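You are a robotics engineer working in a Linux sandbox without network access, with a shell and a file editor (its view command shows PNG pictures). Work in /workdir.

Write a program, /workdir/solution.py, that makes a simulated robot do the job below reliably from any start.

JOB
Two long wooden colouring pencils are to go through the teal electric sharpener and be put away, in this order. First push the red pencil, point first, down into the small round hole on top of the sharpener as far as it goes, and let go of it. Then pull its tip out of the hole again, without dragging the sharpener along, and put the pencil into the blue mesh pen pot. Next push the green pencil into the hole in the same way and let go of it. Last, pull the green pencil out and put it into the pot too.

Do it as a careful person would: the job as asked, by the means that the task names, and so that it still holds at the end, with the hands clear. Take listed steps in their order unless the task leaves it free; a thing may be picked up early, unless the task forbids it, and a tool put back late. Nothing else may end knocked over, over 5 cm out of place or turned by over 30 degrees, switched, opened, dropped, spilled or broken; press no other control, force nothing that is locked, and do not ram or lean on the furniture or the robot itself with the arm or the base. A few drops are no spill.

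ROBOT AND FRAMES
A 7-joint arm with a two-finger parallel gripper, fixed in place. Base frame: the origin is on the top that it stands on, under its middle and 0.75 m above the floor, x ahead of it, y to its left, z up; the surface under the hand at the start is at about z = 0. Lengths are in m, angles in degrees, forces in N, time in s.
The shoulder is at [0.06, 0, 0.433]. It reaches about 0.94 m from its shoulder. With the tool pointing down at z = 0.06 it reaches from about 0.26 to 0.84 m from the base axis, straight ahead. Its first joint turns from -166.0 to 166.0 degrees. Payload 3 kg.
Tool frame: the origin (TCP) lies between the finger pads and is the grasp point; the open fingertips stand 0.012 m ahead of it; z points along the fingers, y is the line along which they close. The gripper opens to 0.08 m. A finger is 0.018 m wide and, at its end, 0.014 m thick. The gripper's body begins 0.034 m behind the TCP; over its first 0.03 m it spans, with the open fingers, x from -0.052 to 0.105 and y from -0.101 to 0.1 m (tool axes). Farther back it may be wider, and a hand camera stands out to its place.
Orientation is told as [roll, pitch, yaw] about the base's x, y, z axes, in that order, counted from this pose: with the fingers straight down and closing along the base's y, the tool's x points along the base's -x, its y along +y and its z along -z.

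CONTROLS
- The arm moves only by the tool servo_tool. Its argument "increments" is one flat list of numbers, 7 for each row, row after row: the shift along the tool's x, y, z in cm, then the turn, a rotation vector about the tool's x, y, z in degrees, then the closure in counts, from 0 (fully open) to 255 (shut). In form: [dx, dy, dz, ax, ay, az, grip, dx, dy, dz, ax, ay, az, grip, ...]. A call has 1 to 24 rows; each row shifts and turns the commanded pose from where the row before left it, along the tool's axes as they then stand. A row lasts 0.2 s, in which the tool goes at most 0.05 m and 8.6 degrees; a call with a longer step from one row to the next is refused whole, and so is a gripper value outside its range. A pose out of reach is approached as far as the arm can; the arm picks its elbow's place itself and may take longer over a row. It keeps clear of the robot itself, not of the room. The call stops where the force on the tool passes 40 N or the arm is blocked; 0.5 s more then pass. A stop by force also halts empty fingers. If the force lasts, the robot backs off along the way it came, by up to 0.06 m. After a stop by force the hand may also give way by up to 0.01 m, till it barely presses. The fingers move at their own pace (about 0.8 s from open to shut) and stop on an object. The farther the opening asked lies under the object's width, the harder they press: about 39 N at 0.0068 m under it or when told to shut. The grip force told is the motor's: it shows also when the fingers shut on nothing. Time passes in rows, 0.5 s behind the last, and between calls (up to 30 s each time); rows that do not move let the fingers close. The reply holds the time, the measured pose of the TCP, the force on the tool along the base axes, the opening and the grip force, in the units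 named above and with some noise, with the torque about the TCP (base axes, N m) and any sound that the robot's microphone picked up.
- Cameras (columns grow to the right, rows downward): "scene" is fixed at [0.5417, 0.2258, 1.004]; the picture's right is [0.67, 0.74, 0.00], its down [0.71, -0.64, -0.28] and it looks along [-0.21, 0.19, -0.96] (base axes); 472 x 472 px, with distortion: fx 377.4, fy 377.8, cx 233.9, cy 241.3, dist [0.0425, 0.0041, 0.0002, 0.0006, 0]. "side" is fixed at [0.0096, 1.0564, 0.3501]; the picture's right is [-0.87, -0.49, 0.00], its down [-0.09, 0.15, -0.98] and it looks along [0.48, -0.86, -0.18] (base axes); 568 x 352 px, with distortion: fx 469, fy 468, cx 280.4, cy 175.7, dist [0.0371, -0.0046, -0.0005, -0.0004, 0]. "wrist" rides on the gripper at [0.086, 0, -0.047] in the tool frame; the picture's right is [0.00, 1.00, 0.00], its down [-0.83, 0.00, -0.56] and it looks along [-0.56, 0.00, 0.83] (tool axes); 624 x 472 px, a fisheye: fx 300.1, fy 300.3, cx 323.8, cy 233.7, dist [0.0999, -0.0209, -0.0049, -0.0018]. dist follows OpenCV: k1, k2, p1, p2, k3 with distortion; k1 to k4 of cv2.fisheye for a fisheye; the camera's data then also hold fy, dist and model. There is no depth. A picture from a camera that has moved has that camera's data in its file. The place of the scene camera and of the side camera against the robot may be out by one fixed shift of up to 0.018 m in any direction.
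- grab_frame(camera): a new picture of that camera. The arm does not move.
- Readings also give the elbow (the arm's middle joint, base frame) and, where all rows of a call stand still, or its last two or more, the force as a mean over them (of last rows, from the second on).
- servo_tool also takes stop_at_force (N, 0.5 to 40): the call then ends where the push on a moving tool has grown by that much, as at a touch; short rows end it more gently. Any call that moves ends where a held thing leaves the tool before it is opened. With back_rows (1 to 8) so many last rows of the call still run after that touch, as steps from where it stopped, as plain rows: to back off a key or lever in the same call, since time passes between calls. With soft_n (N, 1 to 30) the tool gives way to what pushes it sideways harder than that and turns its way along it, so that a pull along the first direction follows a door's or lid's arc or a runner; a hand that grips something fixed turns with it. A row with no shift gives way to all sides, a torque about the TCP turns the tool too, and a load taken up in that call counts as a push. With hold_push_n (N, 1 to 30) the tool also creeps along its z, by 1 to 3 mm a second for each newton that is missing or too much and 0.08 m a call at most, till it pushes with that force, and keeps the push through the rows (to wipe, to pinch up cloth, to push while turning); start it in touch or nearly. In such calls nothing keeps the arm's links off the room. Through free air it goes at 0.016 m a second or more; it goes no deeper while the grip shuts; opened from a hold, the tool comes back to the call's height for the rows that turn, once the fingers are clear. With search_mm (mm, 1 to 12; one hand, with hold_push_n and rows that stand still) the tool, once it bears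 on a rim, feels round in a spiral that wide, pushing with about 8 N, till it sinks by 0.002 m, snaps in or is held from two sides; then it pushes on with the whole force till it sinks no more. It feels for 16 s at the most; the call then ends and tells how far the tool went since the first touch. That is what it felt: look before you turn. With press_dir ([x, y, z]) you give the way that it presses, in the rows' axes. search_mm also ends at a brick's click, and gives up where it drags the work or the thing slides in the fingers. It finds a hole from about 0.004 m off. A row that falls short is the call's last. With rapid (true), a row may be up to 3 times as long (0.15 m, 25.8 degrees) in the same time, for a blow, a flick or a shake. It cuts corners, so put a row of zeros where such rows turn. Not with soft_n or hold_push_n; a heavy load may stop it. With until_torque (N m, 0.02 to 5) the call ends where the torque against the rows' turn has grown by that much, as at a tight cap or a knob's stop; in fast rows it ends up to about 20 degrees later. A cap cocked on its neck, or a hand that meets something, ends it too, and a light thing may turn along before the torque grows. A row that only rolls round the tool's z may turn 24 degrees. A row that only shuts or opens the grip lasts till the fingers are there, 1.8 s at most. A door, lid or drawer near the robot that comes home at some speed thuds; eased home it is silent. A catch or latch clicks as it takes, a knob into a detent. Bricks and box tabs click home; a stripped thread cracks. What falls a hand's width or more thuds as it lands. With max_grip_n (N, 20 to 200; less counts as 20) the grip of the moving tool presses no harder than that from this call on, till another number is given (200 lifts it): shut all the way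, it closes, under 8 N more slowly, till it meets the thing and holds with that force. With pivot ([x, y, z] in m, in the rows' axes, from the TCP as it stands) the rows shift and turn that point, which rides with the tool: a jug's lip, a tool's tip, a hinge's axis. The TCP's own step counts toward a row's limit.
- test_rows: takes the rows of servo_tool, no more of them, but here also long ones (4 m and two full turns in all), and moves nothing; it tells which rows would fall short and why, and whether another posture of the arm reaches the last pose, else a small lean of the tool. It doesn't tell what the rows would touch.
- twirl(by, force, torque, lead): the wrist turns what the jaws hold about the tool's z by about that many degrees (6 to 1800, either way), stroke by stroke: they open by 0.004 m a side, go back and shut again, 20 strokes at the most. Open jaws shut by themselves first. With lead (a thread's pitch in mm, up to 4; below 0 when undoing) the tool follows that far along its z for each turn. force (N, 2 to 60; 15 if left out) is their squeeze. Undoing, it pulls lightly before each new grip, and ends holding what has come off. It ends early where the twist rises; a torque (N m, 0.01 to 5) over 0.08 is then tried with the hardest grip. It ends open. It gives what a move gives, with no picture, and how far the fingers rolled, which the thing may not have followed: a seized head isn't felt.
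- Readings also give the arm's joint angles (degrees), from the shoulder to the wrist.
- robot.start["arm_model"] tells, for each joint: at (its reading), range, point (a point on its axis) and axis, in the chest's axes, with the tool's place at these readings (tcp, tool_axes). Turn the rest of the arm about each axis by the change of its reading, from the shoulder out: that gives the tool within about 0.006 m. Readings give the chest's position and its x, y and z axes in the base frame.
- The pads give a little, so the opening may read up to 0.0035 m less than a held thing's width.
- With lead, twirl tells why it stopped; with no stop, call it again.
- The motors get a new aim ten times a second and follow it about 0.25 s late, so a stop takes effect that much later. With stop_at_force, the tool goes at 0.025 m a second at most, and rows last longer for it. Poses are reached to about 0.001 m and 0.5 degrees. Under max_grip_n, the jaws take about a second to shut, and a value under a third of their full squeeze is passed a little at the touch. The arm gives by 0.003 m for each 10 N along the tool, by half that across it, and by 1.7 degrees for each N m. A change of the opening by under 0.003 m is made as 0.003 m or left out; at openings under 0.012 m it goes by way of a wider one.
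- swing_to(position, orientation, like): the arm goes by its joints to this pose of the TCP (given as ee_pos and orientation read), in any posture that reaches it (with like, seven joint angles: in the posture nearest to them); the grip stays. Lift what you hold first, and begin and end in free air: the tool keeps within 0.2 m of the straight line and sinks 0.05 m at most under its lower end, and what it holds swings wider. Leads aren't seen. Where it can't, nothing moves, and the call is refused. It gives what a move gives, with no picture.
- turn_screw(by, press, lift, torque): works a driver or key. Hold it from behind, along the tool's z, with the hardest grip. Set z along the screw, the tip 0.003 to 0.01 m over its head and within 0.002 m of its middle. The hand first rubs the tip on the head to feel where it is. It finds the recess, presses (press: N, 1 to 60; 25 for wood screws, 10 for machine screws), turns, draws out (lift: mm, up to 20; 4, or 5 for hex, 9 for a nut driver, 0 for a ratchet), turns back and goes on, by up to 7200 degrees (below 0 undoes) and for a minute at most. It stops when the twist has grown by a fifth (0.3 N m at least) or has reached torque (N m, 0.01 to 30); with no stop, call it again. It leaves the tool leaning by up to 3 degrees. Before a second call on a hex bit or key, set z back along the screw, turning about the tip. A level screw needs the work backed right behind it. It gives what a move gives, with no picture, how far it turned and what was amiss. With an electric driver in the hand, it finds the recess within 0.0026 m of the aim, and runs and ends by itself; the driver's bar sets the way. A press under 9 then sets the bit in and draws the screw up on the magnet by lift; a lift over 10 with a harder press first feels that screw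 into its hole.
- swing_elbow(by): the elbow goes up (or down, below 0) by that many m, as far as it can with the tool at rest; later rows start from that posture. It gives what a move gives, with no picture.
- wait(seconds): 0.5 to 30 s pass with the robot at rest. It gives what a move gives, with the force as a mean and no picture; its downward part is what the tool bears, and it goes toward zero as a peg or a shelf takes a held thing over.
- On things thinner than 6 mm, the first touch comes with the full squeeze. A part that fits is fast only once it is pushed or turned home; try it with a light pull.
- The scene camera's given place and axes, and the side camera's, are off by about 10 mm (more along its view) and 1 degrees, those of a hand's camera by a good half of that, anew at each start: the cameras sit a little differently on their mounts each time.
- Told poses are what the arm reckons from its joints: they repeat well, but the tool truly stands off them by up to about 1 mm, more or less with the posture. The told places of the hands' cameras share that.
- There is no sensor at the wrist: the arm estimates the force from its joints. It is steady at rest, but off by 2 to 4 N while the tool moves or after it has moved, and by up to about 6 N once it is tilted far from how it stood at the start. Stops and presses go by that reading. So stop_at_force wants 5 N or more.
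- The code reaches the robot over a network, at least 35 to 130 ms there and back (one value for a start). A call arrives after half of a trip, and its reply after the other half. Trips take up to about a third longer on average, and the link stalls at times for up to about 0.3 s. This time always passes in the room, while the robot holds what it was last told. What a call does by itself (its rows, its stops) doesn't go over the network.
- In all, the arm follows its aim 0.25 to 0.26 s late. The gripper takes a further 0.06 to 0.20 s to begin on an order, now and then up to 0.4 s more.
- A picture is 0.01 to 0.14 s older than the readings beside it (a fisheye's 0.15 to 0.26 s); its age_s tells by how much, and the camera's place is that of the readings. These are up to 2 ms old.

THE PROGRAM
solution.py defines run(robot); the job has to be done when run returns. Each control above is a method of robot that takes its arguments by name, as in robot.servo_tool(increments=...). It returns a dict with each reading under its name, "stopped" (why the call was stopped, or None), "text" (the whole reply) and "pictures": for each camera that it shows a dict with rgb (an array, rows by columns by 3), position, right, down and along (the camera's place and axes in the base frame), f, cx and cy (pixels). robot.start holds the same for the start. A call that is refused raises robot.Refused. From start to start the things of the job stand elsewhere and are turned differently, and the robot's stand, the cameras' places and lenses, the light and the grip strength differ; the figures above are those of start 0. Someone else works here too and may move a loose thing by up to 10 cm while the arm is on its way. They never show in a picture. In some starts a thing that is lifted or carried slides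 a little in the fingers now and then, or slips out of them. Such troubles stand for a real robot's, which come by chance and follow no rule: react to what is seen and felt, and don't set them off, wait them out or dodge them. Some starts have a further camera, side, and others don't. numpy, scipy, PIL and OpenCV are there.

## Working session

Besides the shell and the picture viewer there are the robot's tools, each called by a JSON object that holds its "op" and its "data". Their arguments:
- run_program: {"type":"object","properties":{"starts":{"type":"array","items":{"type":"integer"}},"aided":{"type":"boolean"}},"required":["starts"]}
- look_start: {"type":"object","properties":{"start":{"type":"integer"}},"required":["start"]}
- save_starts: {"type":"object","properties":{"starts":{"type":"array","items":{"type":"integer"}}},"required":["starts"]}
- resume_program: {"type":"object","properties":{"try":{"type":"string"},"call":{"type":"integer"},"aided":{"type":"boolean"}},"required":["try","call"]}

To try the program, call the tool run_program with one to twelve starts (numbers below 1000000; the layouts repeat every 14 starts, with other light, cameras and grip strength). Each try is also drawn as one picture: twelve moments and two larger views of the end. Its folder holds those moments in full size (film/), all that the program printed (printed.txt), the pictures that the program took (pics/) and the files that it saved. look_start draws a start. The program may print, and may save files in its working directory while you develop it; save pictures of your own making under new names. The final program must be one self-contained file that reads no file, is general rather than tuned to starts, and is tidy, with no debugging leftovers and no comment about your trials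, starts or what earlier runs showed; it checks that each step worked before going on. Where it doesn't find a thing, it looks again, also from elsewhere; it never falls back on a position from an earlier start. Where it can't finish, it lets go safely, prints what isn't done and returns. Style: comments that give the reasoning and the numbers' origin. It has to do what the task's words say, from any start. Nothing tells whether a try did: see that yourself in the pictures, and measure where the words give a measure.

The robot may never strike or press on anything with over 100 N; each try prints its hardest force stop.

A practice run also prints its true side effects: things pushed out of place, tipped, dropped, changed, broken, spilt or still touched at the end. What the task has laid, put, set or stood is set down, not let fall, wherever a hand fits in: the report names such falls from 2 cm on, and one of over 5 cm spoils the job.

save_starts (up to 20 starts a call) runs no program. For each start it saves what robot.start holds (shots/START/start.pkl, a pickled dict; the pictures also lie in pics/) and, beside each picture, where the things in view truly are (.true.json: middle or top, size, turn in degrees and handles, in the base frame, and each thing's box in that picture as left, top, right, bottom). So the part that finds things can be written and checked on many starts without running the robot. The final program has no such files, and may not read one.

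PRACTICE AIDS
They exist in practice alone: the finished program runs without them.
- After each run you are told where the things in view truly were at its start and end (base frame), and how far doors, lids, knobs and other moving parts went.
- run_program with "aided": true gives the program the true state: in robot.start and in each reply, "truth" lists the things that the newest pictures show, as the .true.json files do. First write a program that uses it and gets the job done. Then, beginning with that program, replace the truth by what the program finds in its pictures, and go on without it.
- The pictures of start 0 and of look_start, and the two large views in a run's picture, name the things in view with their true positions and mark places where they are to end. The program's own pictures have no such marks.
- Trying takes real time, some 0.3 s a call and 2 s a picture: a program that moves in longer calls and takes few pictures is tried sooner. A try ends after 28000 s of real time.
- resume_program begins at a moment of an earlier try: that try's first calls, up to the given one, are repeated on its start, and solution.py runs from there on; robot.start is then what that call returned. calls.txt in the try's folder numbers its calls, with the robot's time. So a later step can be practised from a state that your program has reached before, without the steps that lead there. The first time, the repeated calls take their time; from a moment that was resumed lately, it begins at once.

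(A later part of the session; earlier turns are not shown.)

```bash
cd /workdir; cat runs/005_start3/calls.txt | tr '\n' ';' | cut -c1-1800; echo; python3 -c "
import pickle
L=pickle.load(open('runs/005_start3/log.pkl','rb'))
print([(i,t) for i,(t,r) in enumerate(L)])"
```

```text
1 1.6 s servo_tool;2 4.0 s servo_tool;3 4.2 s grab_frame;4 6.8 s servo_tool;5 7.0 s grab_frame;6 9.8 s servo_tool;7 10.1 s grab_frame;8 10.3 s grab_frame;9 12.9 s swing_to;10 13.9 s servo_tool;11 14.1 s grab_frame;12 17.7 s swing_to;13 18.7 s servo_tool;14 18.9 s grab_frame;15 21.1 s servo_tool;16 21.3 s grab_frame;17 22.9 s servo_tool;18 23.1 s grab_frame;19 24.3 s servo_tool;20 26.2 s servo_tool;21 27.2 s servo_tool;22 28.8 s servo_tool;23 29.0 s grab_frame;24 30.2 s servo_tool;25 30.4 s grab_frame;26 32.3 s servo_tool;27 36.0 s swing_to;28 36.2 s grab_frame;29 37.5 s servo_tool;30 37.7 s grab_frame;31 38.9 s servo_tool;32 39.1 s grab_frame;33 42.1 s servo_tool;34 42.4 s grab_frame;35 44.1 s servo_tool;36 45.3 s servo_tool;37 45.5 s grab_frame;38 46.6 s servo_tool;39 46.8 s grab_frame;40 47.8 s servo_tool;41 48.8 s servo_tool;42 49.0 s grab_frame;43 50.8 s servo_tool;44 51.1 s grab_frame;45 54.0 s servo_tool;46 54.3 s grab_frame;47 56.8 s servo_tool;48 57.0 s grab_frame;49 58.2 s servo_tool;50 58.5 s grab_frame;51 61.0 s servo_tool;52 63.8 s servo_tool;53 64.0 s grab_frame;54 65.4 s servo_tool;55 66.6 s servo_tool;56 67.8 s servo_tool;57 68.0 s grab_frame;

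[(0, 'start'), (1, 'move'), (2, 'move'), (3, 's_wrist'), (4, 'move'), (5, 's_wrist'), (6, 'move'), (7, 's_wrist'), (8, 's_scene'), (9, 'swing'), (10, 'move'), (11, 'lamp_wrist'), (12, 'swing'), (13, 'move'), (14, 'lamp_wrist'), (15, 'move'), (16, 'hover_wrist'), (17, 'move'), (18, 'hover_wrist'), (19, 'move'), (20, 'move'), (21, 'move'), (22, 'jaws'), (23, 'grip_wrist'), (24, 'move'), (25, 'lift_wrist'), (26, 'move'), (27, 'swing'), (28, 'swung_wrist'), (29, 'move'), (30, 'side_wrist'), (31, 'move'), (32, 'over_wrist'), (33, 'move'), (34, 'in_wrist'), (35, 'jaws'), (36, 'move'), (37, 'stand_wrist'), (38, 'move'), (39, 'stand_wrist'), (40, 'move'), (41, 'move'), (42, 'stand_wrist'), (43, 'jaws'), (44, 'regrip_wrist'), (45, 'move'), (46, 'out_wrist'), (47, 'move'), (48, 'pot_wrist'), (49, 'move'), (50, 'pot_wrist'), (51, 'move'), (52, 'move'), (53, 'potin_wrist'), (54, 'jaws'), (55, 'move'), (56, 'move'), (57, 'end_wrist')]
```

{"op": "resume_program", "data": {"try": "005_start3", "call": 31, "aided": true}}

```text
start 3: the program ran to its end; ended at 118 s after 67 calls; force stops 0; side effects: pencil green is still touched; picture: runs/006_start3/film.png
truly, at the start (base frame, m): blunt colouring pencil middle [0.604, 0.4, 0.004], turned -135.0 degrees; sharpener's mouth top [0.549, 0.251, 0.08], turned 126.0 degrees; pen pot middle [0.641, 0.609, 0.049], turned -174.0 degrees; colouring pencil middle [0.292, 0.345, 0.004], turned -135.0 degrees; felt pen middle [0.333, 0.171, 0.006], turned -48.0 degrees; wine felt pen middle [0.341, 0.16, 0.006], turned 42.0 degrees; felt pen middle [0.352, 0.151, 0.006], turned -48.0 degrees; felt pen cap middle [0.29, 0.133, 0.006], turned -48.0 degrees; felt pen middle [0.362, 0.142, 0.006], turned -48.0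 degrees; wine felt pen cap middle [0.299, 0.122, 0.006], turned 42.0 degrees; felt pen cap middle [0.309, 0.113, 0.006], turned -48.0 degrees; felt pen middle [0.372, 0.13, 0.006], turned -48.0 degrees; electric pencil sharpener middle [0.535, 0.24, 0.059], turned 126.0 degrees; felt pen cap middle [0.319, 0.104, 0.006], turned -48.0 degrees; lime felt pen middle [0.381, 0.12, 0.006], turned -49.0 degrees; felt pen cap middle [0.427, 0.142, 0.006], turned -49.0 degrees
truly, at the end (base frame, m): blunt colouring pencil middle [0.604, 0.4, 0.004], turned -135.0 degrees; sharpener's mouth top [0.549, 0.251, 0.08], turned 126.0 degrees; pen pot middle [0.641, 0.609, 0.049], turned -174.0 degrees; colouring pencil middle [0.55, 0.25, 0.221], turned -103.0 degrees; electric pencil sharpener middle [0.535, 0.24, 0.059], turned 126.0 degrees; shavings tray middle [0.56, 0.259, 0.027], turned 126.0 degrees; eraser middle [0.594, 0.106, 0.006], turned -110.0 degrees; felt pen cap middle [0.427, 0.142, 0.006], turned -49.0 degrees; pencil middle [0.69, 0.239, 0.004], turned -41.0 degrees; magenta felt pen cap middle [0.487, 0.082, 0.006], turned -50.0 degrees; rust felt pen cap middle [0.504, 0.061, 0.006], turned -50.0 degrees; sky felt pen middle [0.411, 0.092, 0.006], turned -49.0 degrees; lime felt pen middle [0.381, 0.12, 0.006], turned -49.0 degrees; felt pen middle [0.372, 0.13, 0.006], turned -48.0 degrees; forest felt pen middle [0.4, 0.1, 0.006], turned -49.0 degrees; felt pen middle [0.362, 0.142, 0.006], turned -48.0 degrees
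truly, parts that move: left lamp head turns from 0 (shut) to -35 (open) degrees: 0 at the start, 0 to 0 on the way, 0 at the end; left table drawer slides from 0 (shut) to 320 (open) mm: 0 at the start, 0 to 0 on the way, 0 at the end
```

```bash
cd /workdir; grep '##' runs/006_start3/out.txt | cut -c1-250
```

```text
## begin tipz 0.1335 cen-hole [ 1. -2.] tilt 179 inhand [-23.5   0.3  18.5] hole [0.549 0.251 0.08 ] F [-0.9, -0.8, 0.0] None
## over (0, 0) tipz 0.1335 cen-hole [1. 1.] tilt 179 inhand [-23.7  -0.2  18.5] hole [0.549 0.251 0.08 ] F [-1.1, -1.5, 0.2] None
## in (0, 0) 8 tipz 0.0965 cen-hole [0. 1.] tilt 179 inhand [-24.2   0.7  18.5] hole [0.549 0.251 0.08 ] F [-1.7, -0.4, 1.9] stopped in row 12: the force on the tool changed by as much as was asked; the commanded pose now lies on the row's line, as f
## over (0, 0) tipz 0.1325 cen-hole [ 0. -1.] tilt 179 inhand [-24.5  -0.   18.3] hole [0.549 0.251 0.08 ] F [-1.1, -1.4, 0.6] None
## in (0, 0) 16 tipz 0.0805 cen-hole [ 0. -1.] tilt 180 inhand [-24.3   0.4  17.6] hole [0.549 0.251 0.08 ] F [-1.0, -1.9, 2.5] stopped in row 15: the force on the tool changed by as much as was asked; the commanded pose now lies on the row's line, a
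## over (0, 1.5) tipz 0.1325 cen-hole [-2. -1.] tilt 180 inhand [-24.    0.3  17.5] hole [0.549 0.251 0.08 ] F [-0.5, -1.3, 0.4] None
## in (0, 1.5) 8 tipz 0.0805 cen-hole [-1. -1.] tilt 179 inhand [-24.1  -0.   18.5] hole [0.549 0.251 0.08 ] F [0.3, -0.5, 2.0] stopped in row 15: the force on the tool changed by as much as was asked; the commanded pose now lies on the row's line, a
## over (0, -1.5) tipz 0.1325 cen-hole [1. 1.] tilt 180 inhand [-24.3  -0.1  17.8] hole [0.549 0.251 0.08 ] F [-1.5, -1.3, 0.2] None
## in (0, -1.5) 8 tipz 0.0805 cen-hole [1. 1.] tilt 179 inhand [-24.2   0.2  18.1] hole [0.549 0.251 0.08 ] F [-1.5, -1.5, 2.2] stopped in row 15: the force on the tool changed by as much as was asked; the commanded pose now lies on the row's line, a
## over (1.5, 0) tipz 0.1325 cen-hole [ 0. -1.] tilt 180 inhand [-24.3   0.5  17.5] hole [0.549 0.251 0.08 ] F [-0.9, -1.6, 0.4] None
## in (1.5, 0) 8 tipz 0.0805 cen-hole [0. 0.] tilt 179 inhand [-24.3   0.6  17.4] hole [0.549 0.251 0.08 ] F [-1.0, -1.5, 2.6] stopped in row 15: the force on the tool changed by as much as was asked; the commanded pose now lies on the row's line, as
## over (-1.5, 0) tipz 0.1335 cen-hole [-1.  1.] tilt 180 inhand [-23.6  -0.2  17.6] hole [0.549 0.251 0.08 ] F [-0.4, -2.6, 1.0] None
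## in (-1.5, 0) 8 tipz 0.0805 cen-hole [0. 1.] tilt 180 inhand [-24.3   0.   17.2] hole [0.549 0.251 0.08 ] F [-1.1, -1.0, 2.0] stopped in row 15: the force on the tool changed by as much as was asked; the commanded pose now lies on the row's line, a
## over (0, 3) tipz 0.1325 cen-hole [-3. -2.] tilt 179 inhand [-24.    0.   17.9] hole [0.549 0.251 0.08 ] F [-0.9, -0.5, 0.2] None
## in (0, 3) 8 tipz 0.0975 cen-hole [-2. -1.] tilt 179 inhand [-23.2  -0.8  18. ] hole [0.549 0.251 0.08 ] F [-0.3, -0.9, 2.1] stopped in row 11: the force on the tool changed by as much as was asked; the commanded pose now lies on the row's line, as
## over (0, 3) tipz 0.1325 cen-hole [-3. -2.] tilt 179 inhand [-24.1  -0.3  18. ] hole [0.549 0.251 0.08 ] F [-1.4, -2.0, 0.2] None
## in (0, 3) 20 tipz 0.0805 cen-hole [-2.  0.] tilt 179 inhand [-23.5  -0.2  17.6] hole [0.549 0.251 0.08 ] F [-1.4, -1.5, 19.3] None
## over (-3, 0) tipz 0.1335 cen-hole [-2.  1.] tilt 179 inhand [-23.3   0.1  18.3] hole [0.549 0.251 0.08 ] F [-0.5, -1.5, -0.1] None
## in (-3, 0) 8 tipz 0.0805 cen-hole [-2.  1.] tilt 178 inhand [-23.6   0.   18.7] hole [0.549 0.251 0.08 ] F [1.4, -0.7, 2.8] stopped in row 15: the force on the tool changed by as much as was asked; the commanded pose now lies on the row's line, as
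## over (-3, 0) tipz 0.1335 cen-hole [-2.  2.] tilt 178 inhand [-23.2   0.   18.7] hole [0.549 0.251 0.08 ] F [-0.4, -1.8, -0.2] None
## in (-3, 0) 20 tipz 0.0805 cen-hole [-2.  2.] tilt 178 inhand [-23.5   0.8  18.4] hole [0.549 0.251 0.08 ] F [-0.6, -1.8, 2.5] stopped in row 15: the force on the tool changed by as much as was asked; the commanded pose now lies on the row's line, 
## over (3, 0) tipz 0.1325 cen-hole [ 2. -2.] tilt 178 inhand [-23.9   0.3  18.8] hole [0.549 0.251 0.08 ] F [-1.4, -1.4, 1.1] None
## in (3, 0) 20 tipz 0.0805 cen-hole [ 2. -1.] tilt 179 inhand [-23.5   0.4  17.5] hole [0.549 0.251 0.08 ] F [-2.7, -2.2, 18.5] None
```

```bash
cd /workdir; cat > dev/t.py <<'EOF'
import json,glob,numpy as np
for s in range(14):
    T={}
    for f in glob.glob(f'shots/{s}/pics/*.true.json')+glob.glob(f'shots/{s}/*.true.json'):
        d=json.load(open(f))
        for t in (d if isinstance(d,list) else d.get('things',d.get('truth'))): T.setdefault(t['name'],t)
    out=[]
    for n,ln in (('blunt colouring pencil',.171),('colouring pencil',.175)):
        if n not in T: out.append('none'); continue
        c=np.array(T[n]['centre'])[:2]; b=np.array([1,-1])/2**.5; l=np.array([1,1])/2**.5; tip=c-b*ln/2
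        sh=T['electric pencil sharpener']; a=np.radians(sh['yaw']) if 'yaw' in sh else 0
        sc=np.array(sh['centre'])[:2]; sz=sh['size']
        R=np.array([[np.cos(a),-np.sin(a)],[np.sin(a),np.cos(a)]])
        co=[sc+R@[i*sz[0]/2,j*sz[1]/2] for i,j in((1,1),(1,-1),(-1,-1),(-1,1))]
        pot=np.array(T['pen pot']['centre'])[:2] if 'pen pot' in T else np.array([9,9])
        if n[0]=='b' or min(abs((x-tip)@l) for x in co)<0.14 : out.append(' '.join('(%d,%d)'%((x-tip)@b*1000,(x-tip)@l*1000) for x in co)+' pot(%d,%d)'%((pot-tip)@b*1000,(pot-tip)@l*1000))
        else: out.append('pot(%d,%d)'%((pot-tip)@b*1000,(pot-tip)@l*1000))
    print(s,T["sharpener's mouth"]['top'][:2],pot,' | '.join(out))
print(sh)
EOF
python3 dev/t.py
```

```text
Traceback (most recent call last):
  File "/workdir/dev/t.py", line 11, in <module>
    sh=T['electric pencil sharpener']; a=np.radians(sh['yaw']) if 'yaw' in sh else 0
       ~^^^^^^^^^^^^^^^^^^^^^^^^^^^^^
KeyError: 'electric pencil sharpener'
```

```bash
cd /workdir; cat > dev/t.py <<'EOF'
import pickle,glob,numpy as np
runs={0:'002_start0',13:'005_start13'}
for s in range(14):
    T={}
    L=pickle.load(open('runs/'+runs.get(s,f'003_start{s}')+'/log.pkl','rb'))
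    for _,r in L:
        for t in r.get('truth',[]): T.setdefault(t['name'],t)
    out=[]
    for n,ln in (('blunt colouring pencil',.171),('colouring pencil',.175)):
        if n not in T: out.append('none'); continue
        c=np.array(T[n]['centre'])[:2]; b=np.array([1,-1])/2**.5; l=np.array([1,1])/2**.5; tip=c-b*ln/2
        sh=T['electric pencil sharpener']; a=np.radians([v for k,v in sh.items() if 'yaw' in k or 'turn' in k][0])
        sc=np.array(sh['centre'])[:2]; sz=sh['size']
        R=np.array([[np.cos(a),-np.sin(a)],[np.sin(a),np.cos(a)]])
        co=[sc+R@[i*sz[0]/2,j*sz[1]/2] for i,j in((1,1),(1,-1),(-1,-1),(-1,1))]
        pot=np.array(T['pen pot']['centre'])[:2] if 'pen pot' in T else np.array([9,9])
        if n[0]=='b' or min(abs((x-tip)@l) for x in co)<0.14 : out.append(' '.join('(%d,%d)'%((x-tip)@b*1000,(x-tip)@l*1000) for x in co)+' pot(%d,%d)'%((pot-tip)@b*1000,(pot-tip)@l*1000))
        else: out.append('pot(%d,%d)'%((pot-tip)@b*1000,(pot-tip)@l*1000))
    print(s,T["sharpener's mouth"]['top'][:2],pot,' | '.join(out))
print(sh)
EOF
python3 dev/t.py
```

```text
0 [0.473, 0.18] [0.612 0.579] (221,-241) (111,-241) (111,-157) (221,-157) pot(-35,181) | (404,19) (294,19) (294,103) (404,103) pot(148,442)
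1 [0.495, 0.14] [0.518 0.547] (222,-184) (148,-266) (86,-210) (159,-128) pot(-129,93) | (405,74) (332,-6) (269,49) (343,131) pot(54,352)
2 [0.539, 0.198] [0.638 0.607] (102,-164) (209,-139) (228,-221) (121,-246) pot(-36,170) | (286,95) (393,119) (412,37) (304,13) pot(146,429)
3 [0.549, 0.251] [0.641 0.609] (99,-209) (116,-101) (199,-114) (182,-222) pot(-36,173) | (283,49) (300,158) (383,145) (366,36) pot(147,433)
4 [0.516, 0.229] [0.491 0.395] (224,-156) (150,-238) (88,-182) (161,-100) pot(9,-83) | (407,102) (334,20) (271,77) (345,158) pot(192,176)
5 [0.575, 0.174] [0.486 0.533] (164,-46) (229,-135) (161,-185) (96,-96) pot(-142,60) | (348,212) (413,123) (345,74) (280,163) pot(41,320)
6 [0.596, 0.172] [0.601 0.57 ] (147,-188) (149,-78) (233,-80) (231,-190) pot(-87,168) | (330,70) (332,180) (416,179) (414,69) pot(96,427)
7 [0.581, 0.293] [0.571 0.595] (148,-175) (88,-83) (159,-37) (219,-130) pot(-75,114) | (332,83) (272,175) (343,221) (402,129) pot(108,374)
8 [0.77, 0.094] [0.495 0.562] (485,-46) (444,-148) (366,-117) (407,-15) pot(-106,37) | (669,212) (628,110) (550,142) (591,244) pot(77,296)
9 [0.522, 0.214] [0.707 0.373] (237,-172) (127,-185) (117,-102) (226,-88) pot(177,103) | (420,88) (311,75) (301,158) (410,172) pot(361,364)
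10 [0.597, 0.278] [0.795 0.339] (98,-42) (207,-52) (200,-135) (90,-126) pot(263,91) | (281,217) (391,207) (383,123) (274,133) pot(447,351)
11 [0.553, 0.265] [0.558 0.547] (171,-162) (89,-88) (145,-26) (227,-99) pot(-50,120) | (354,98) (273,172) (329,234) (411,161) pot(132,381)
12 [0.578, 0.218] [0.533 0.547] (192,-166) (94,-118) (130,-42) (229,-91) pot(-118,103) | (376,92) (277,141) (314,216) (413,168) pot(64,363)
13 [0.561, 0.254] [0.492 0.6  ] (137,-52) (214,-131) (153,-189) (77,-110) pot(-135,62) | (321,207) (397,128) (337,69) (260,148) pot(48,321)
{'name': 'electric pencil sharpener', 'centre': [0.561, 0.272, 0.059], 'size': [0.084, 0.11, 0.118], 'yaw': -1.0, 'tilt': 0, 'foot_top_z': [0.0, 0.118]}
```

```bash
cd /workdir; cat > dev/v0.py <<'EOF'
import numpy as np, cv2, pickle, glob, time
from scipy.spatial.transform import Rotation as Rot
from scipy.optimize import least_squares
np.set_printoptions(precision=4, suppress=True, linewidth=160)
def unit(v):
    v=np.asarray(v,float); return v/np.linalg.norm(v,axis=-1,keepdims=True)
def rot(v): return Rot.from_rotvec(v).as_matrix()
class View:
    def __init__(s,pic,fix=None):
        s.rgb=pic['rgb']; s.p0=np.array(pic['position']); R=np.column_stack([pic['right'],pic['down'],pic['along']])
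        s.R0=Rot.from_matrix(R).as_matrix()
        s.f=np.array([pic['f'],pic['fy']]); s.c=np.array([pic['cx'],pic['cy']]); s.k=np.array(pic['dist']); s.fish=pic['model']=='fisheye'
        s.fix=np.zeros(6) if fix is None else fix
    def pose(s,fix=None):
        fix=s.fix if fix is None else fix
        return s.p0+s.R0@fix[:3], s.R0@rot(fix[3:])
    def project(s,P):
        p,R=s.pose(); X=(np.asarray(P)-p)@R
        r=np.hypot(X[...,0],X[...,1])+1e-9; th=np.arctan2(r,X[...,2]); k=s.k
        if s.fish: d=th*(1+k[0]*th**2+k[1]*th**4+k[2]*th**6+k[3]*th**8)
        else:
            t=np.tan(np.minimum(th,1.2)); d=t*(1+k[0]*t**2+k[1]*t**4)
        d=np.where(th<1.3,d,9.0)
        return X[...,:2]*(d/r)[...,None]*s.f+s.c
    def local_rays(s,uv):
        m=(np.asarray(uv,float)-s.c)/s.f; d=np.linalg.norm(m,axis=-1)+1e-9; th=d.copy(); k=s.k
        for _ in range(12): th=d/(1+k[0]*th**2+k[1]*th**4+(k[2]*th**6+k[3]*th**8 if s.fish else 0))
        if not s.fish: th=np.arctan(th)
        return np.concatenate([m*(np.sin(th)/d)[...,None],np.cos(th)[...,None]],-1)
    def sample(s,img,P,fill=0):
        uv=s.project(P).astype(np.float32)
        return cv2.remap(img,uv[...,0],uv[...,1],cv2.INTER_LINEAR,borderValue=(fill,)*3)
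def grid(x0,x1,y0,y1,z,step):
    X,Y=np.meshgrid(np.arange(x0,x1,step),np.arange(y0,y1,step),indexing='ij')
    return np.stack([X,Y,np.full_like(X,z)],-1)
def load(run):
    L=pickle.load(open(f'/workdir/runs/{run}/log.pkl','rb')); out=[]; T={}; last=None
    for tag,r in L:
        if 'ee_pos' in r: last=r
        for t in r.get('truth',[]): T.setdefault(t['name'],t)
        for cam,pic in r.get('pictures',{}).items(): out.append((tag,cam,pic,{t['name']:t for t in r.get('truth',[])},last))
    return out,T
RUNS={s:f'003_start{s}' for s in range(1,13)}; RUNS[0]='002_start0'; RUNS[13]='005_start13'
EOF
cat > dev/t.py <<'EOF'
from v0 import *
ims=[]
for s in (5,7,10,13,11,12):
    P,T=load(RUNS[s]); print(s,[(t,c) for t,c,*_ in P][:12])
    V=[View(p) for t,c,p,*_ in P if t=='s_wrist']
    c=np.array(T['blunt colouring pencil']['centre'])
    G=grid(c[0]-0.22,c[0]+0.2,c[1]-0.22,c[1]+0.22,0.003,0.0009)
    ims.append(V[2].sample(V[2].rgb,G)[::-1,::-1])
cv2.imwrite('s.png',np.vstack([np.hstack(ims[:3]),np.hstack(ims[3:])])[...,::-1])
EOF
cd dev; python3 t.py
```

```text
5 [('start', 'scene'), ('start', 'wrist'), ('start', 'side'), ('s_wrist', 'wrist'), ('s_wrist', 'wrist'), ('s_wrist', 'wrist'), ('s_scene', 'scene'), ('s_wrist', 'wrist'), ('hover_wrist', 'wrist'), ('hover_wrist', 'wrist'), ('grip_wrist', 'wrist')]
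7 [('start', 'scene'), ('start', 'wrist'), ('start', 'side'), ('s_wrist', 'wrist'), ('s_wrist', 'wrist'), ('s_wrist', 'wrist'), ('s_scene', 'scene'), ('s_wrist', 'wrist'), ('hover_wrist', 'wrist'), ('hover_wrist', 'wrist'), ('grip_wrist', 'wrist')]
10 [('start', 'scene'), ('start', 'wrist'), ('start', 'side'), ('s_wrist', 'wrist'), ('s_wrist', 'wrist'), ('s_wrist', 'wrist'), ('s_scene', 'scene'), ('s_wrist', 'wrist'), ('hover_wrist', 'wrist'), ('hover_wrist', 'wrist'), ('grip_wrist', 'wrist')]
13 [('start', 'scene'), ('start', 'wrist'), ('start', 'side'), ('s_wrist', 'wrist'), ('s_wrist', 'wrist'), ('s_wrist', 'wrist'), ('s_scene', 'scene'), ('lamp_wrist', 'wrist'), ('lamp_wrist', 'wrist'), ('hover_wrist', 'wrist'), ('hover_wrist', 'wrist'), ('grip_wrist', 'wrist')]
11 [('start', 'scene'), ('start', 'wrist'), ('start', 'side'), ('s_wrist', 'wrist'), ('s_wrist', 'wrist'), ('s_wrist', 'wrist'), ('s_scene', 'scene'), ('s_wrist', 'wrist'), ('hover_wrist', 'wrist'), ('hover_wrist', 'wrist'), ('grip_wrist', 'wrist')]
12 [('start', 'scene'), ('start', 'wrist'), ('start', 'side'), ('s_wrist', 'wrist'), ('s_wrist', 'wrist'), ('s_wrist', 'wrist'), ('s_scene', 'scene'), ('s_wrist', 'wrist'), ('hover_wrist', 'wrist'), ('hover_wrist', 'wrist'), ('grip_wrist', 'wrist')]
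```

View /workdir/dev/s.png

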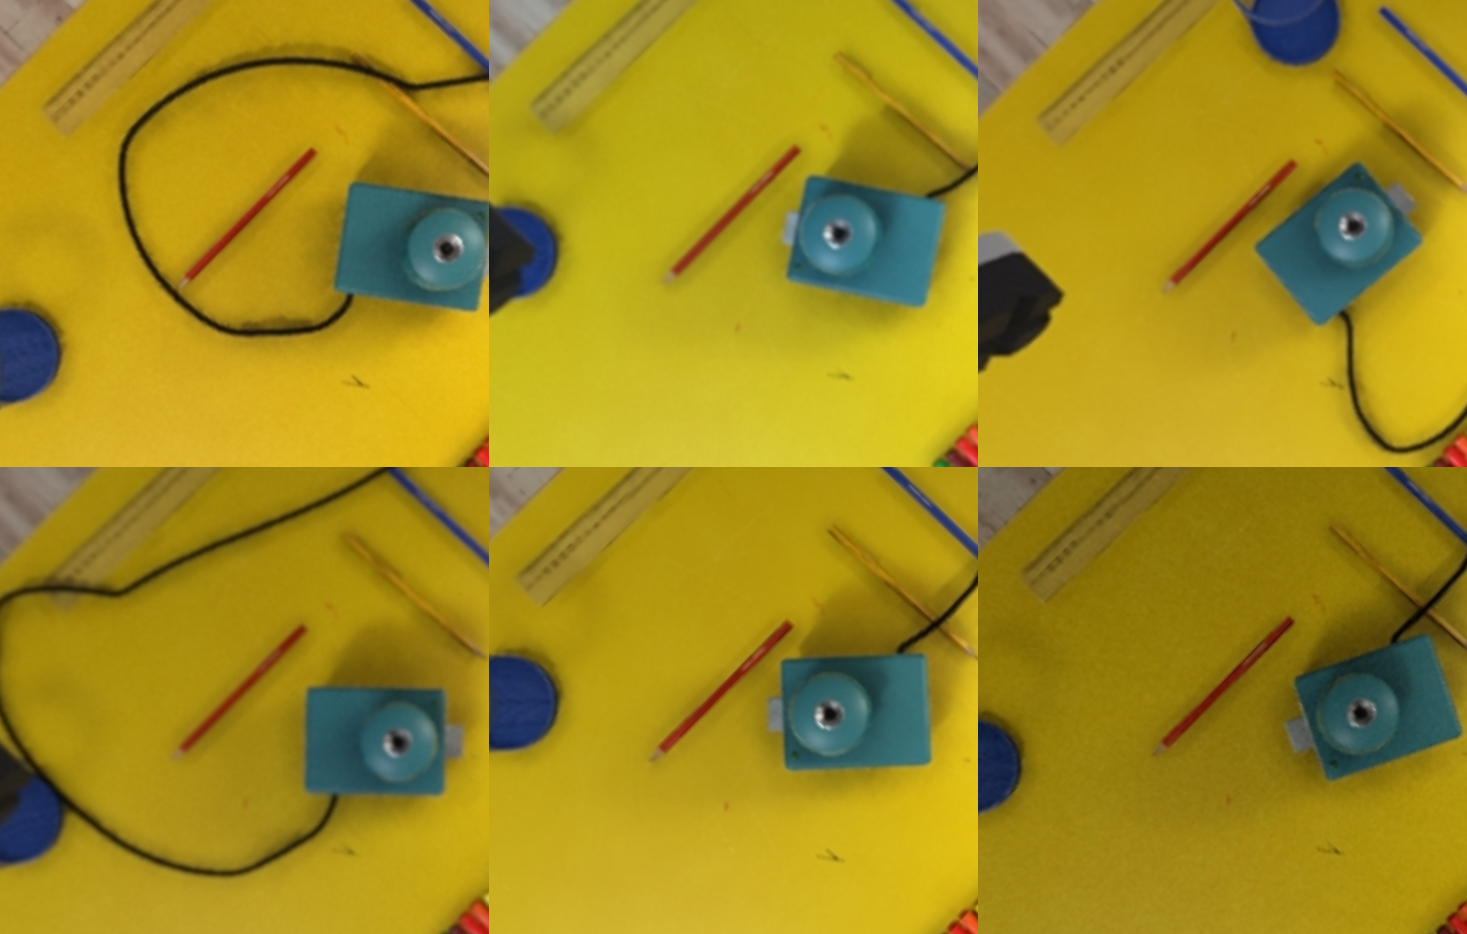

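```bash
cd /workdir/dev; cat > v1.py <<'EOF'
from v0 import *
sift=cv2.SIFT_create(contrastThreshold=0.015)
def feats(v):
    g=cv2.cvtColor(v.rgb,cv2.COLOR_RGB2GRAY)
    k,d=sift.detectAndCompute(g,None)
    uv=np.array([p.pt for p in k])-0.25
    return v.local_rays(uv),d,uv
def calibrate(V,verbose=False):
    F=[feats(v) for v in V]; bf=cv2.BFMatcher(); I=[];J=[];A=[];B=[]
    for i in range(len(V)):
        for j in range(i):
            if np.linalg.norm(V[i].p0-V[j].p0)<0.04: continue
            for a,b in bf.knnMatch(F[i][1],F[j][1],k=2):
                if a.distance<0.75*b.distance and np.linalg.norm(F[i][2][a.queryIdx]-F[j][2][a.trainIdx])>6:
                    I.append(i);J.append(j);A.append(F[i][0][a.queryIdx]);B.append(F[j][0][a.trainIdx])
    I,J,A,B=map(np.array,(I,J,A,B))
    def res(x):
        P,R=map(np.array,zip(*[v.pose(x) for v in V]))
        a=np.einsum('nij,nj->ni',R[I],A); b=np.einsum('nij,nj->ni',R[J],B); t=unit(P[I]-P[J])
        return 300*np.sum(np.cross(a,b)*t,1)/np.sqrt(np.sum(np.cross(a,t)**2+np.cross(b,t)**2,1))
    x=np.zeros(6); pr=np.array([.006]*3+[.01]*3)
    for gate,sc in ((15,3),(4,1),(1.5,.4)):
        k=np.abs(res(x))<gate
        o=least_squares(lambda x:np.r_[res(x)[k],0.4*x/pr],x,loss='cauchy',f_scale=sc,x_scale=pr); x=o.x
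    r=res(x); C=np.linalg.inv(o.jac.T@o.jac)*0.4**2
    if verbose: print(len(r),k.sum(),'med %.2f'%np.median(np.abs(r[k])),(x[:3]*1000).round(1),np.degrees(x[3:]).round(2),'sd',(np.sqrt(np.diag(C))[:3]*1000).round(1),np.degrees(np.sqrt(np.diag(C))[3:]).round(2))
    return x
if __name__=='__main__':
    for s in range(1,13):
        P,T=load(RUNS[s]); V=[View(p) for t,c,p,*_ in P if c=='wrist' and t in('s_wrist','start')]
        t=time.time(); print(s,end=' '); calibrate(V,True)
        print('  ',end=''); calibrate(V+[View(p) for t,c,p,*_ in P if t=='hover_wrist'],True)
    for s in (1,2,3,4,5):
        P,T=load(f'005_start{s}'); print(s,end=' ');calibrate([View(p) for t,c,p,*_ in P if t in('s_wrist','lamp_wrist','swung_wrist','stand_wrist','pot_wrist')],True)
EOF
time python3 v1.py
```

```text
1 1162 676 med 0.25 [2.7 0.8 1.5] [ 0.11 -0.18  0.05] sd [0.2 0.3 0.5] [0.02 0.02 0.03]
  1666 880 med 0.24 [2.9 0.4 2. ] [ 0.08 -0.2   0.02] sd [0.2 0.2 0.5] [0.01 0.02 0.02]
2 1015 660 med 0.27 [-3.2 -2.5 -7.2] [ 0.13  0.14 -0.21] sd [0.2 0.3 0.4] [0.02 0.02 0.03]
  1368 832 med 0.27 [-2.9 -2.7 -6.7] [ 0.12  0.12 -0.22] sd [0.2 0.2 0.4] [0.01 0.02 0.02]
3 1208 714 med 0.22 [2.4 4.4 2.1] [0.16 0.01 0.45] sd [0.4 0.3 0.8] [0.02 0.03 0.04]
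  1678 946 med 0.23 [2.7 4.  2.1] [ 0.14 -0.01  0.44] sd [0.2 0.2 0.5] [0.01 0.02 0.03]
4 963 537 med 0.26 [-3.3  3.3 -5.5] [ 0.04  0.28 -0.09] sd [0.3 0.3 0.5] [0.02 0.02 0.03]
  1372 682 med 0.29 [-3.7  2.8 -5.5] [ 0.02  0.31 -0.09] sd [0.2 0.3 0.4] [0.02 0.02 0.03]
5 1143 665 med 0.25 [-1.7 -1.2 17.6] [-0.38 -0.19  0.14] sd [0.4 0.3 0.9] [0.02 0.02 0.04]
  1609 834 med 0.25 [-0.9 -1.6 15.3] [-0.4  -0.22  0.17] sd [0.2 0.3 0.6] [0.01 0.02 0.03]
6 1129 710 med 0.23 [-3.8  0.7  6.4] [-0.24  0.22 -0.25] sd [0.2 0.2 0.5] [0.01 0.02 0.04]
  1633 915 med 0.24 [-3.7  0.7  6.6] [-0.24  0.22 -0.24] sd [0.2 0.2 0.4] [0.01 0.02 0.03]
7 1146 765 med 0.23 [1.8 5.2 4.5] [0.13 0.26 0.4 ] sd [0.3 0.3 0.6] [0.01 0.02 0.03]
  1583 972 med 0.23 [1.9 4.9 4.9] [0.11 0.26 0.4 ] sd [0.2 0.2 0.5] [0.01 0.02 0.03]
8 852 478 med 0.17 [3.9 1.1 1.1] [-0.25  0.22 -0.07] sd [0.3 0.3 0.9] [0.02 0.03 0.03]
  1314 652 med 0.23 [ 4.1  0.4 -1.1] [-0.26  0.24 -0.08] sd [0.2 0.3 0.6] [0.01 0.02 0.03]
9 1076 680 med 0.24 [ 3.1  2.2 -9.1] [ 0.38  0.49 -0.25] sd [0.4 0.3 0.7] [0.02 0.03 0.04]
  1456 844 med 0.24 [ 3.2  1.9 -9.8] [ 0.38  0.5  -0.24] sd [0.2 0.3 0.5] [0.01 0.02 0.03]
10 1153 716 med 0.20 [ -1.   -1.4 -12. ] [ 0.1  -0.34 -0.44] sd [0.4 0.3 0.8] [0.02 0.02 0.03]
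  1551 898 med 0.21 [ -1.2  -1.4 -11.1] [ 0.09 -0.34 -0.47] sd [0.2 0.2 0.6] [0.01 0.02 0.03]
11 1396 912 med 0.21 [ 0.9 -5.3 22.2] [ 0.49 -0.04 -0.37] sd [0.3 0.3 1. ] [0.01 0.02 0.03]
  1833 1116 med 0.30 [ 1.2 -6.2 14.4] [ 0.5   0.03 -0.38] sd [0.2 0.2 0.5] [0.01 0.01 0.03]
12 925 509 med 0.29 [-5.9  1.7  8.5] [ 0.02  0.54 -0.27] sd [0.3 0.3 0.6] [0.02 0.02 0.04]
  1275 624 med 0.28 [-5.9  1.5  8.5] [ 0.01  0.54 -0.28] sd [0.2 0.3 0.5] [0.02 0.02 0.03]
1 5573 2828 med 0.28 [3.1 0.3 2.1] [ 0.08 -0.2  -0.08] sd [0.2 0.1 0.2] [0.01 0.01 0.01]
2 4454 2591 med 0.24 [-2.9 -2.2 -5.2] [ 0.16  0.12 -0.21] sd [0.1 0.1 0.2] [0.01 0.01 0.01]
3 4855 2585 med 0.26 [3.4 4.  0.2] [ 0.14 -0.01  0.31] sd [0.1 0.1 0.2] [0.01 0.01 0.01]
4 4623 2300 med 0.30 [-3.8  3.1 -5.2] [-0.02  0.34 -0.18] sd [0.2 0.2 0.2] [0.01 0.01 0.01]
5 5644 2838 med 0.27 [-1.4 -1.1 14.1] [-0.39 -0.17  0.21] sd [0.2 0.1 0.2] [0.01 0.01 0.01]
real	0m20.405s
user	0m32.364s
sys	0m1.373s
```

```bash
cd /workdir/dev; cat > t.py <<'EOF'
from v0 import *
rows=[]
for tag in ('lift_wrist','over_wrist','out_wrist'):
    ims=[]
    for run in ['002_start0']+[f'005_start{s}' for s in (1,2,3,4,5,13)]:
        P,T=load(run)
        pp=[p for t,c,p,*_ in P if t==tag]
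        if not pp: print(run,[t for t,*_ in P]); pp=[P[-1][2]]
        ims.append(cv2.resize(pp[-1]['rgb'][345:455,285:355],None,fx=3.6,fy=3.6,interpolation=cv2.INTER_CUBIC))
    rows.append(np.hstack(ims))
cv2.imwrite('s.png',np.vstack(rows)[...,::-1])
EOF
python3 t.py
```

```text
002_start0 ['start', 'start', 'start', 'look_wrist', 'look_wrist', 'look_wrist', 'look_wrist', 'look_wrist', 'look_wrist', 'look_wrist', 'look_wrist', 'look_side', 'look_wrist', 'look_wrist', 'look_wrist', 'look_wrist', 'look_side', 'look_scene', 'look_wrist', 'look_wrist', 'look_wrist', 'look_wrist', 'look_side', 'look_wrist', 'look_wrist', 'look_wrist', 'look_wrist', 'look_wrist', 'look_wrist', 'look_wrist', 'look_wrist', 'look_wrist']
002_start0 ['start', 'start', 'start', 'look_wrist', 'look_wrist', 'look_wrist', 'look_wrist', 'look_wrist', 'look_wrist', 'look_wrist', 'look_wrist', 'look_side', 'look_wrist', 'look_wrist', 'look_wrist', 'look_wrist', 'look_side', 'look_scene', 'look_wrist', 'look_wrist', 'look_wrist', 'look_wrist', 'look_side', 'look_wrist', 'look_wrist', 'look_wrist', 'look_wrist', 'look_wrist', 'look_wrist', 'look_wrist', 'look_wrist', 'look_wrist']
002_start0 ['start', 'start', 'start', 'look_wrist', 'look_wrist', 'look_wrist', 'look_wrist', 'look_wrist', 'look_wrist', 'look_wrist', 'look_wrist', 'look_side', 'look_wrist', 'look_wrist', 'look_wrist', 'look_wrist', 'look_side', 'look_scene', 'look_wrist', 'look_wrist', 'look_wrist', 'look_wrist', 'look_side', 'look_wrist', 'look_wrist', 'look_wrist', 'look_wrist', 'look_wrist', 'look_wrist', 'look_wrist', 'look_wrist', 'look_wrist']
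```

View /workdir/dev/s.png

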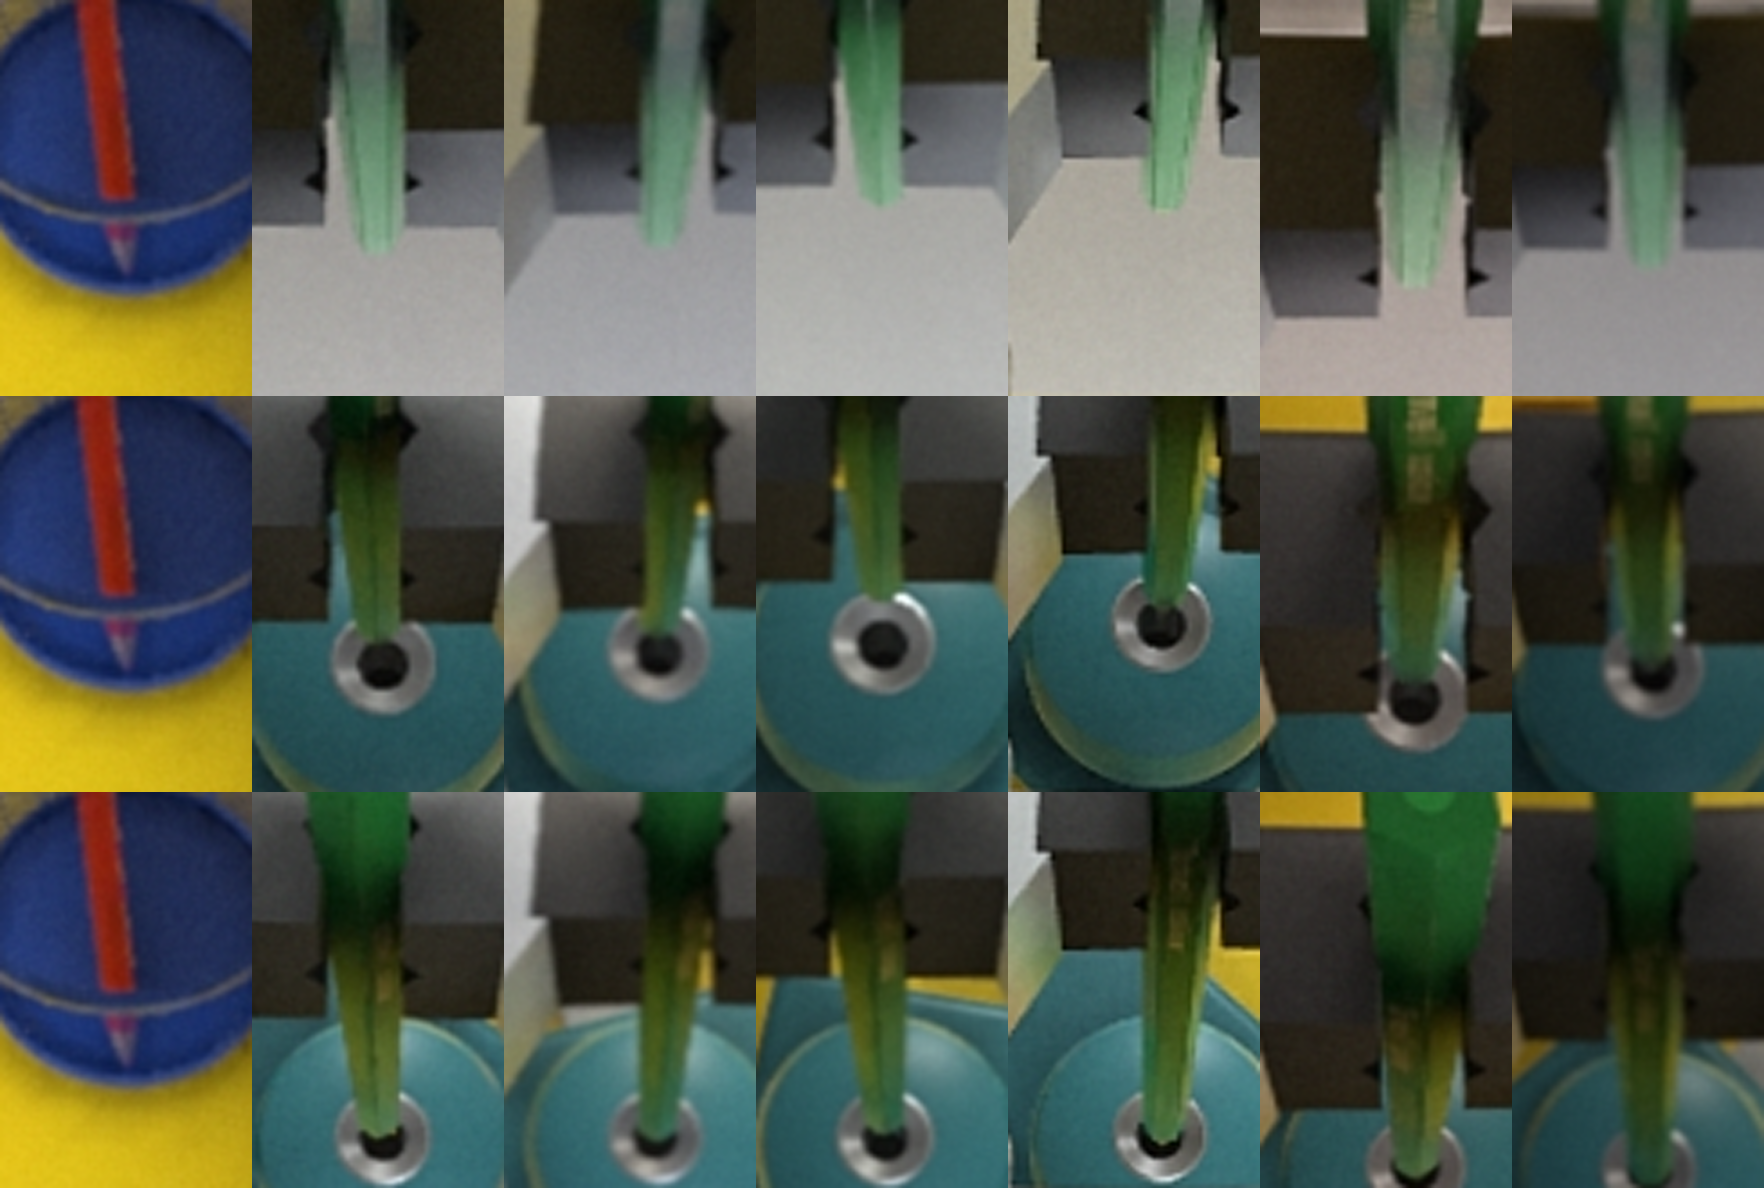

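```bash
cd /workdir/dev; cat > t.py <<'EOF'
from v1 import *
def yellow(rgb):
    r,g,b=cv2.split(cv2.GaussianBlur(rgb,(0,0),0.8).astype(np.float32)); return (np.minimum(r,g)-b)/(np.maximum(np.maximum(r,g),b)+25)
rows=[]
for s in (8,7,4):
    P,T=load(RUNS[s]); W=[View(p) for t,c,p,*_ in P if c=='wrist' and t in('s_wrist','start')][:4]
    x=calibrate(W)
    for v in W: v.fix=x
    V=W+[View(p) for t,c,p,*_ in P if t=='s_scene']
    ims=[]
    for z in (0.0,0.05,0.1,0.2,0.33):
        G=grid(0,1.0,-0.25,0.8,z,0.003)
        n=sum((v.sample(yellow(v.rgb),G)>0.45).astype(int) for v in V)
        im=np.zeros(G.shape,np.uint8); im[n>0]=120; im[n>1]=220
        for k in ("sharpener's mouth",'pen pot'):
            c=T[k].get('centre',T[k].get('top')); cv2.circle(im,(int((c[1]+.25)/.003),int(c[0]/.003)),4,(255,0,0),-1)
        ims.append(im[::-1,::-1])
    rows.append(np.hstack(ims))
cv2.imwrite('s.png',np.vstack(rows)[...,::-1])
for s in range(14):
    P,T=load(RUNS[s]); print(s,P[0][4]['ee_pos'],P[0][4]['orientation'],[ (c,np.round(p['position'],2).tolist()) for t,c,p,*_ in P if t=='start' and c!='wrist'])
EOF
python3 t.py
```

```text
0 [0.221, 0.4692, 0.4045] [0.0, 0.0, 0.0] [('scene', [0.54, 0.23, 1.0]), ('side', [0.01, 1.06, 0.35])]
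1 [0.4868, 0.1214, 0.3784] [0.0, 0.0, 0.0] [('scene', [0.68, 0.34, 0.98]), ('side', [-0.26, 1.09, 0.68])]
2 [0.4684, 0.1434, 0.352] [0.0, 0.0, 0.0] [('scene', [0.54, 0.51, 1.01]), ('side', [1.17, 0.7, 0.36])]
3 [0.2442, 0.3694, 0.311] [0.0, 0.0, 0.0] [('scene', [0.59, 0.07, 1.33]), ('side', [0.41, 1.15, 0.43])]
4 [0.5288, 0.1799, 0.4113] [-0.1, 0.0, -0.1] [('scene', [0.43, 0.28, 1.0]), ('side', [-0.0, 0.89, 0.53])]
5 [0.0839, 0.4103, 0.3821] [0.0, 0.0, 0.1] [('scene', [0.59, 0.31, 0.98]), ('side', [-0.22, 1.25, 0.52])]
6 [0.3623, 0.2275, 0.3891] [0.0, 0.0, 0.0] [('scene', [0.61, 0.52, 1.36]), ('side', [0.15, 1.02, 0.47])]
7 [0.2957, 0.3792, 0.3343] [0.0, 0.0, 0.1] [('scene', [0.5, 0.27, 0.99]), ('side', [-0.06, 0.93, 0.41])]
8 [0.2899, 0.3417, 0.3188] [0.0, -0.1, 0.1] [('scene', [0.71, 0.21, 1.02]), ('side', [-0.3, 0.48, 0.36])]
9 [0.2475, 0.2923, 0.4176] [0.1, -0.1, 0.0] [('scene', [0.57, 0.22, 1.0]), ('side', [-0.27, 0.72, 0.38])]
10 [0.1915, 0.4422, 0.3315] [0.0, 0.0, 0.0] [('scene', [0.59, 0.17, 1.02]), ('side', [0.69, 1.06, 0.45])]
11 [0.3734, 0.389, 0.3585] [0.0, -0.2, 0.1] [('scene', [0.42, 0.18, 0.99]), ('side', [-0.19, 0.78, 0.48])]
12 [0.4476, 0.1898, 0.4092] [0.0, 0.1, 0.0] [('scene', [0.46, 0.34, 1.01]), ('side', [-0.27, 0.66, 0.36])]
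13 [0.1319, 0.4245, 0.3893] [0.0, 0.0, 0.0] [('scene', [0.51, 0.08, 0.93]), ('side', [-0.33, 0.67, 0.35])]
```

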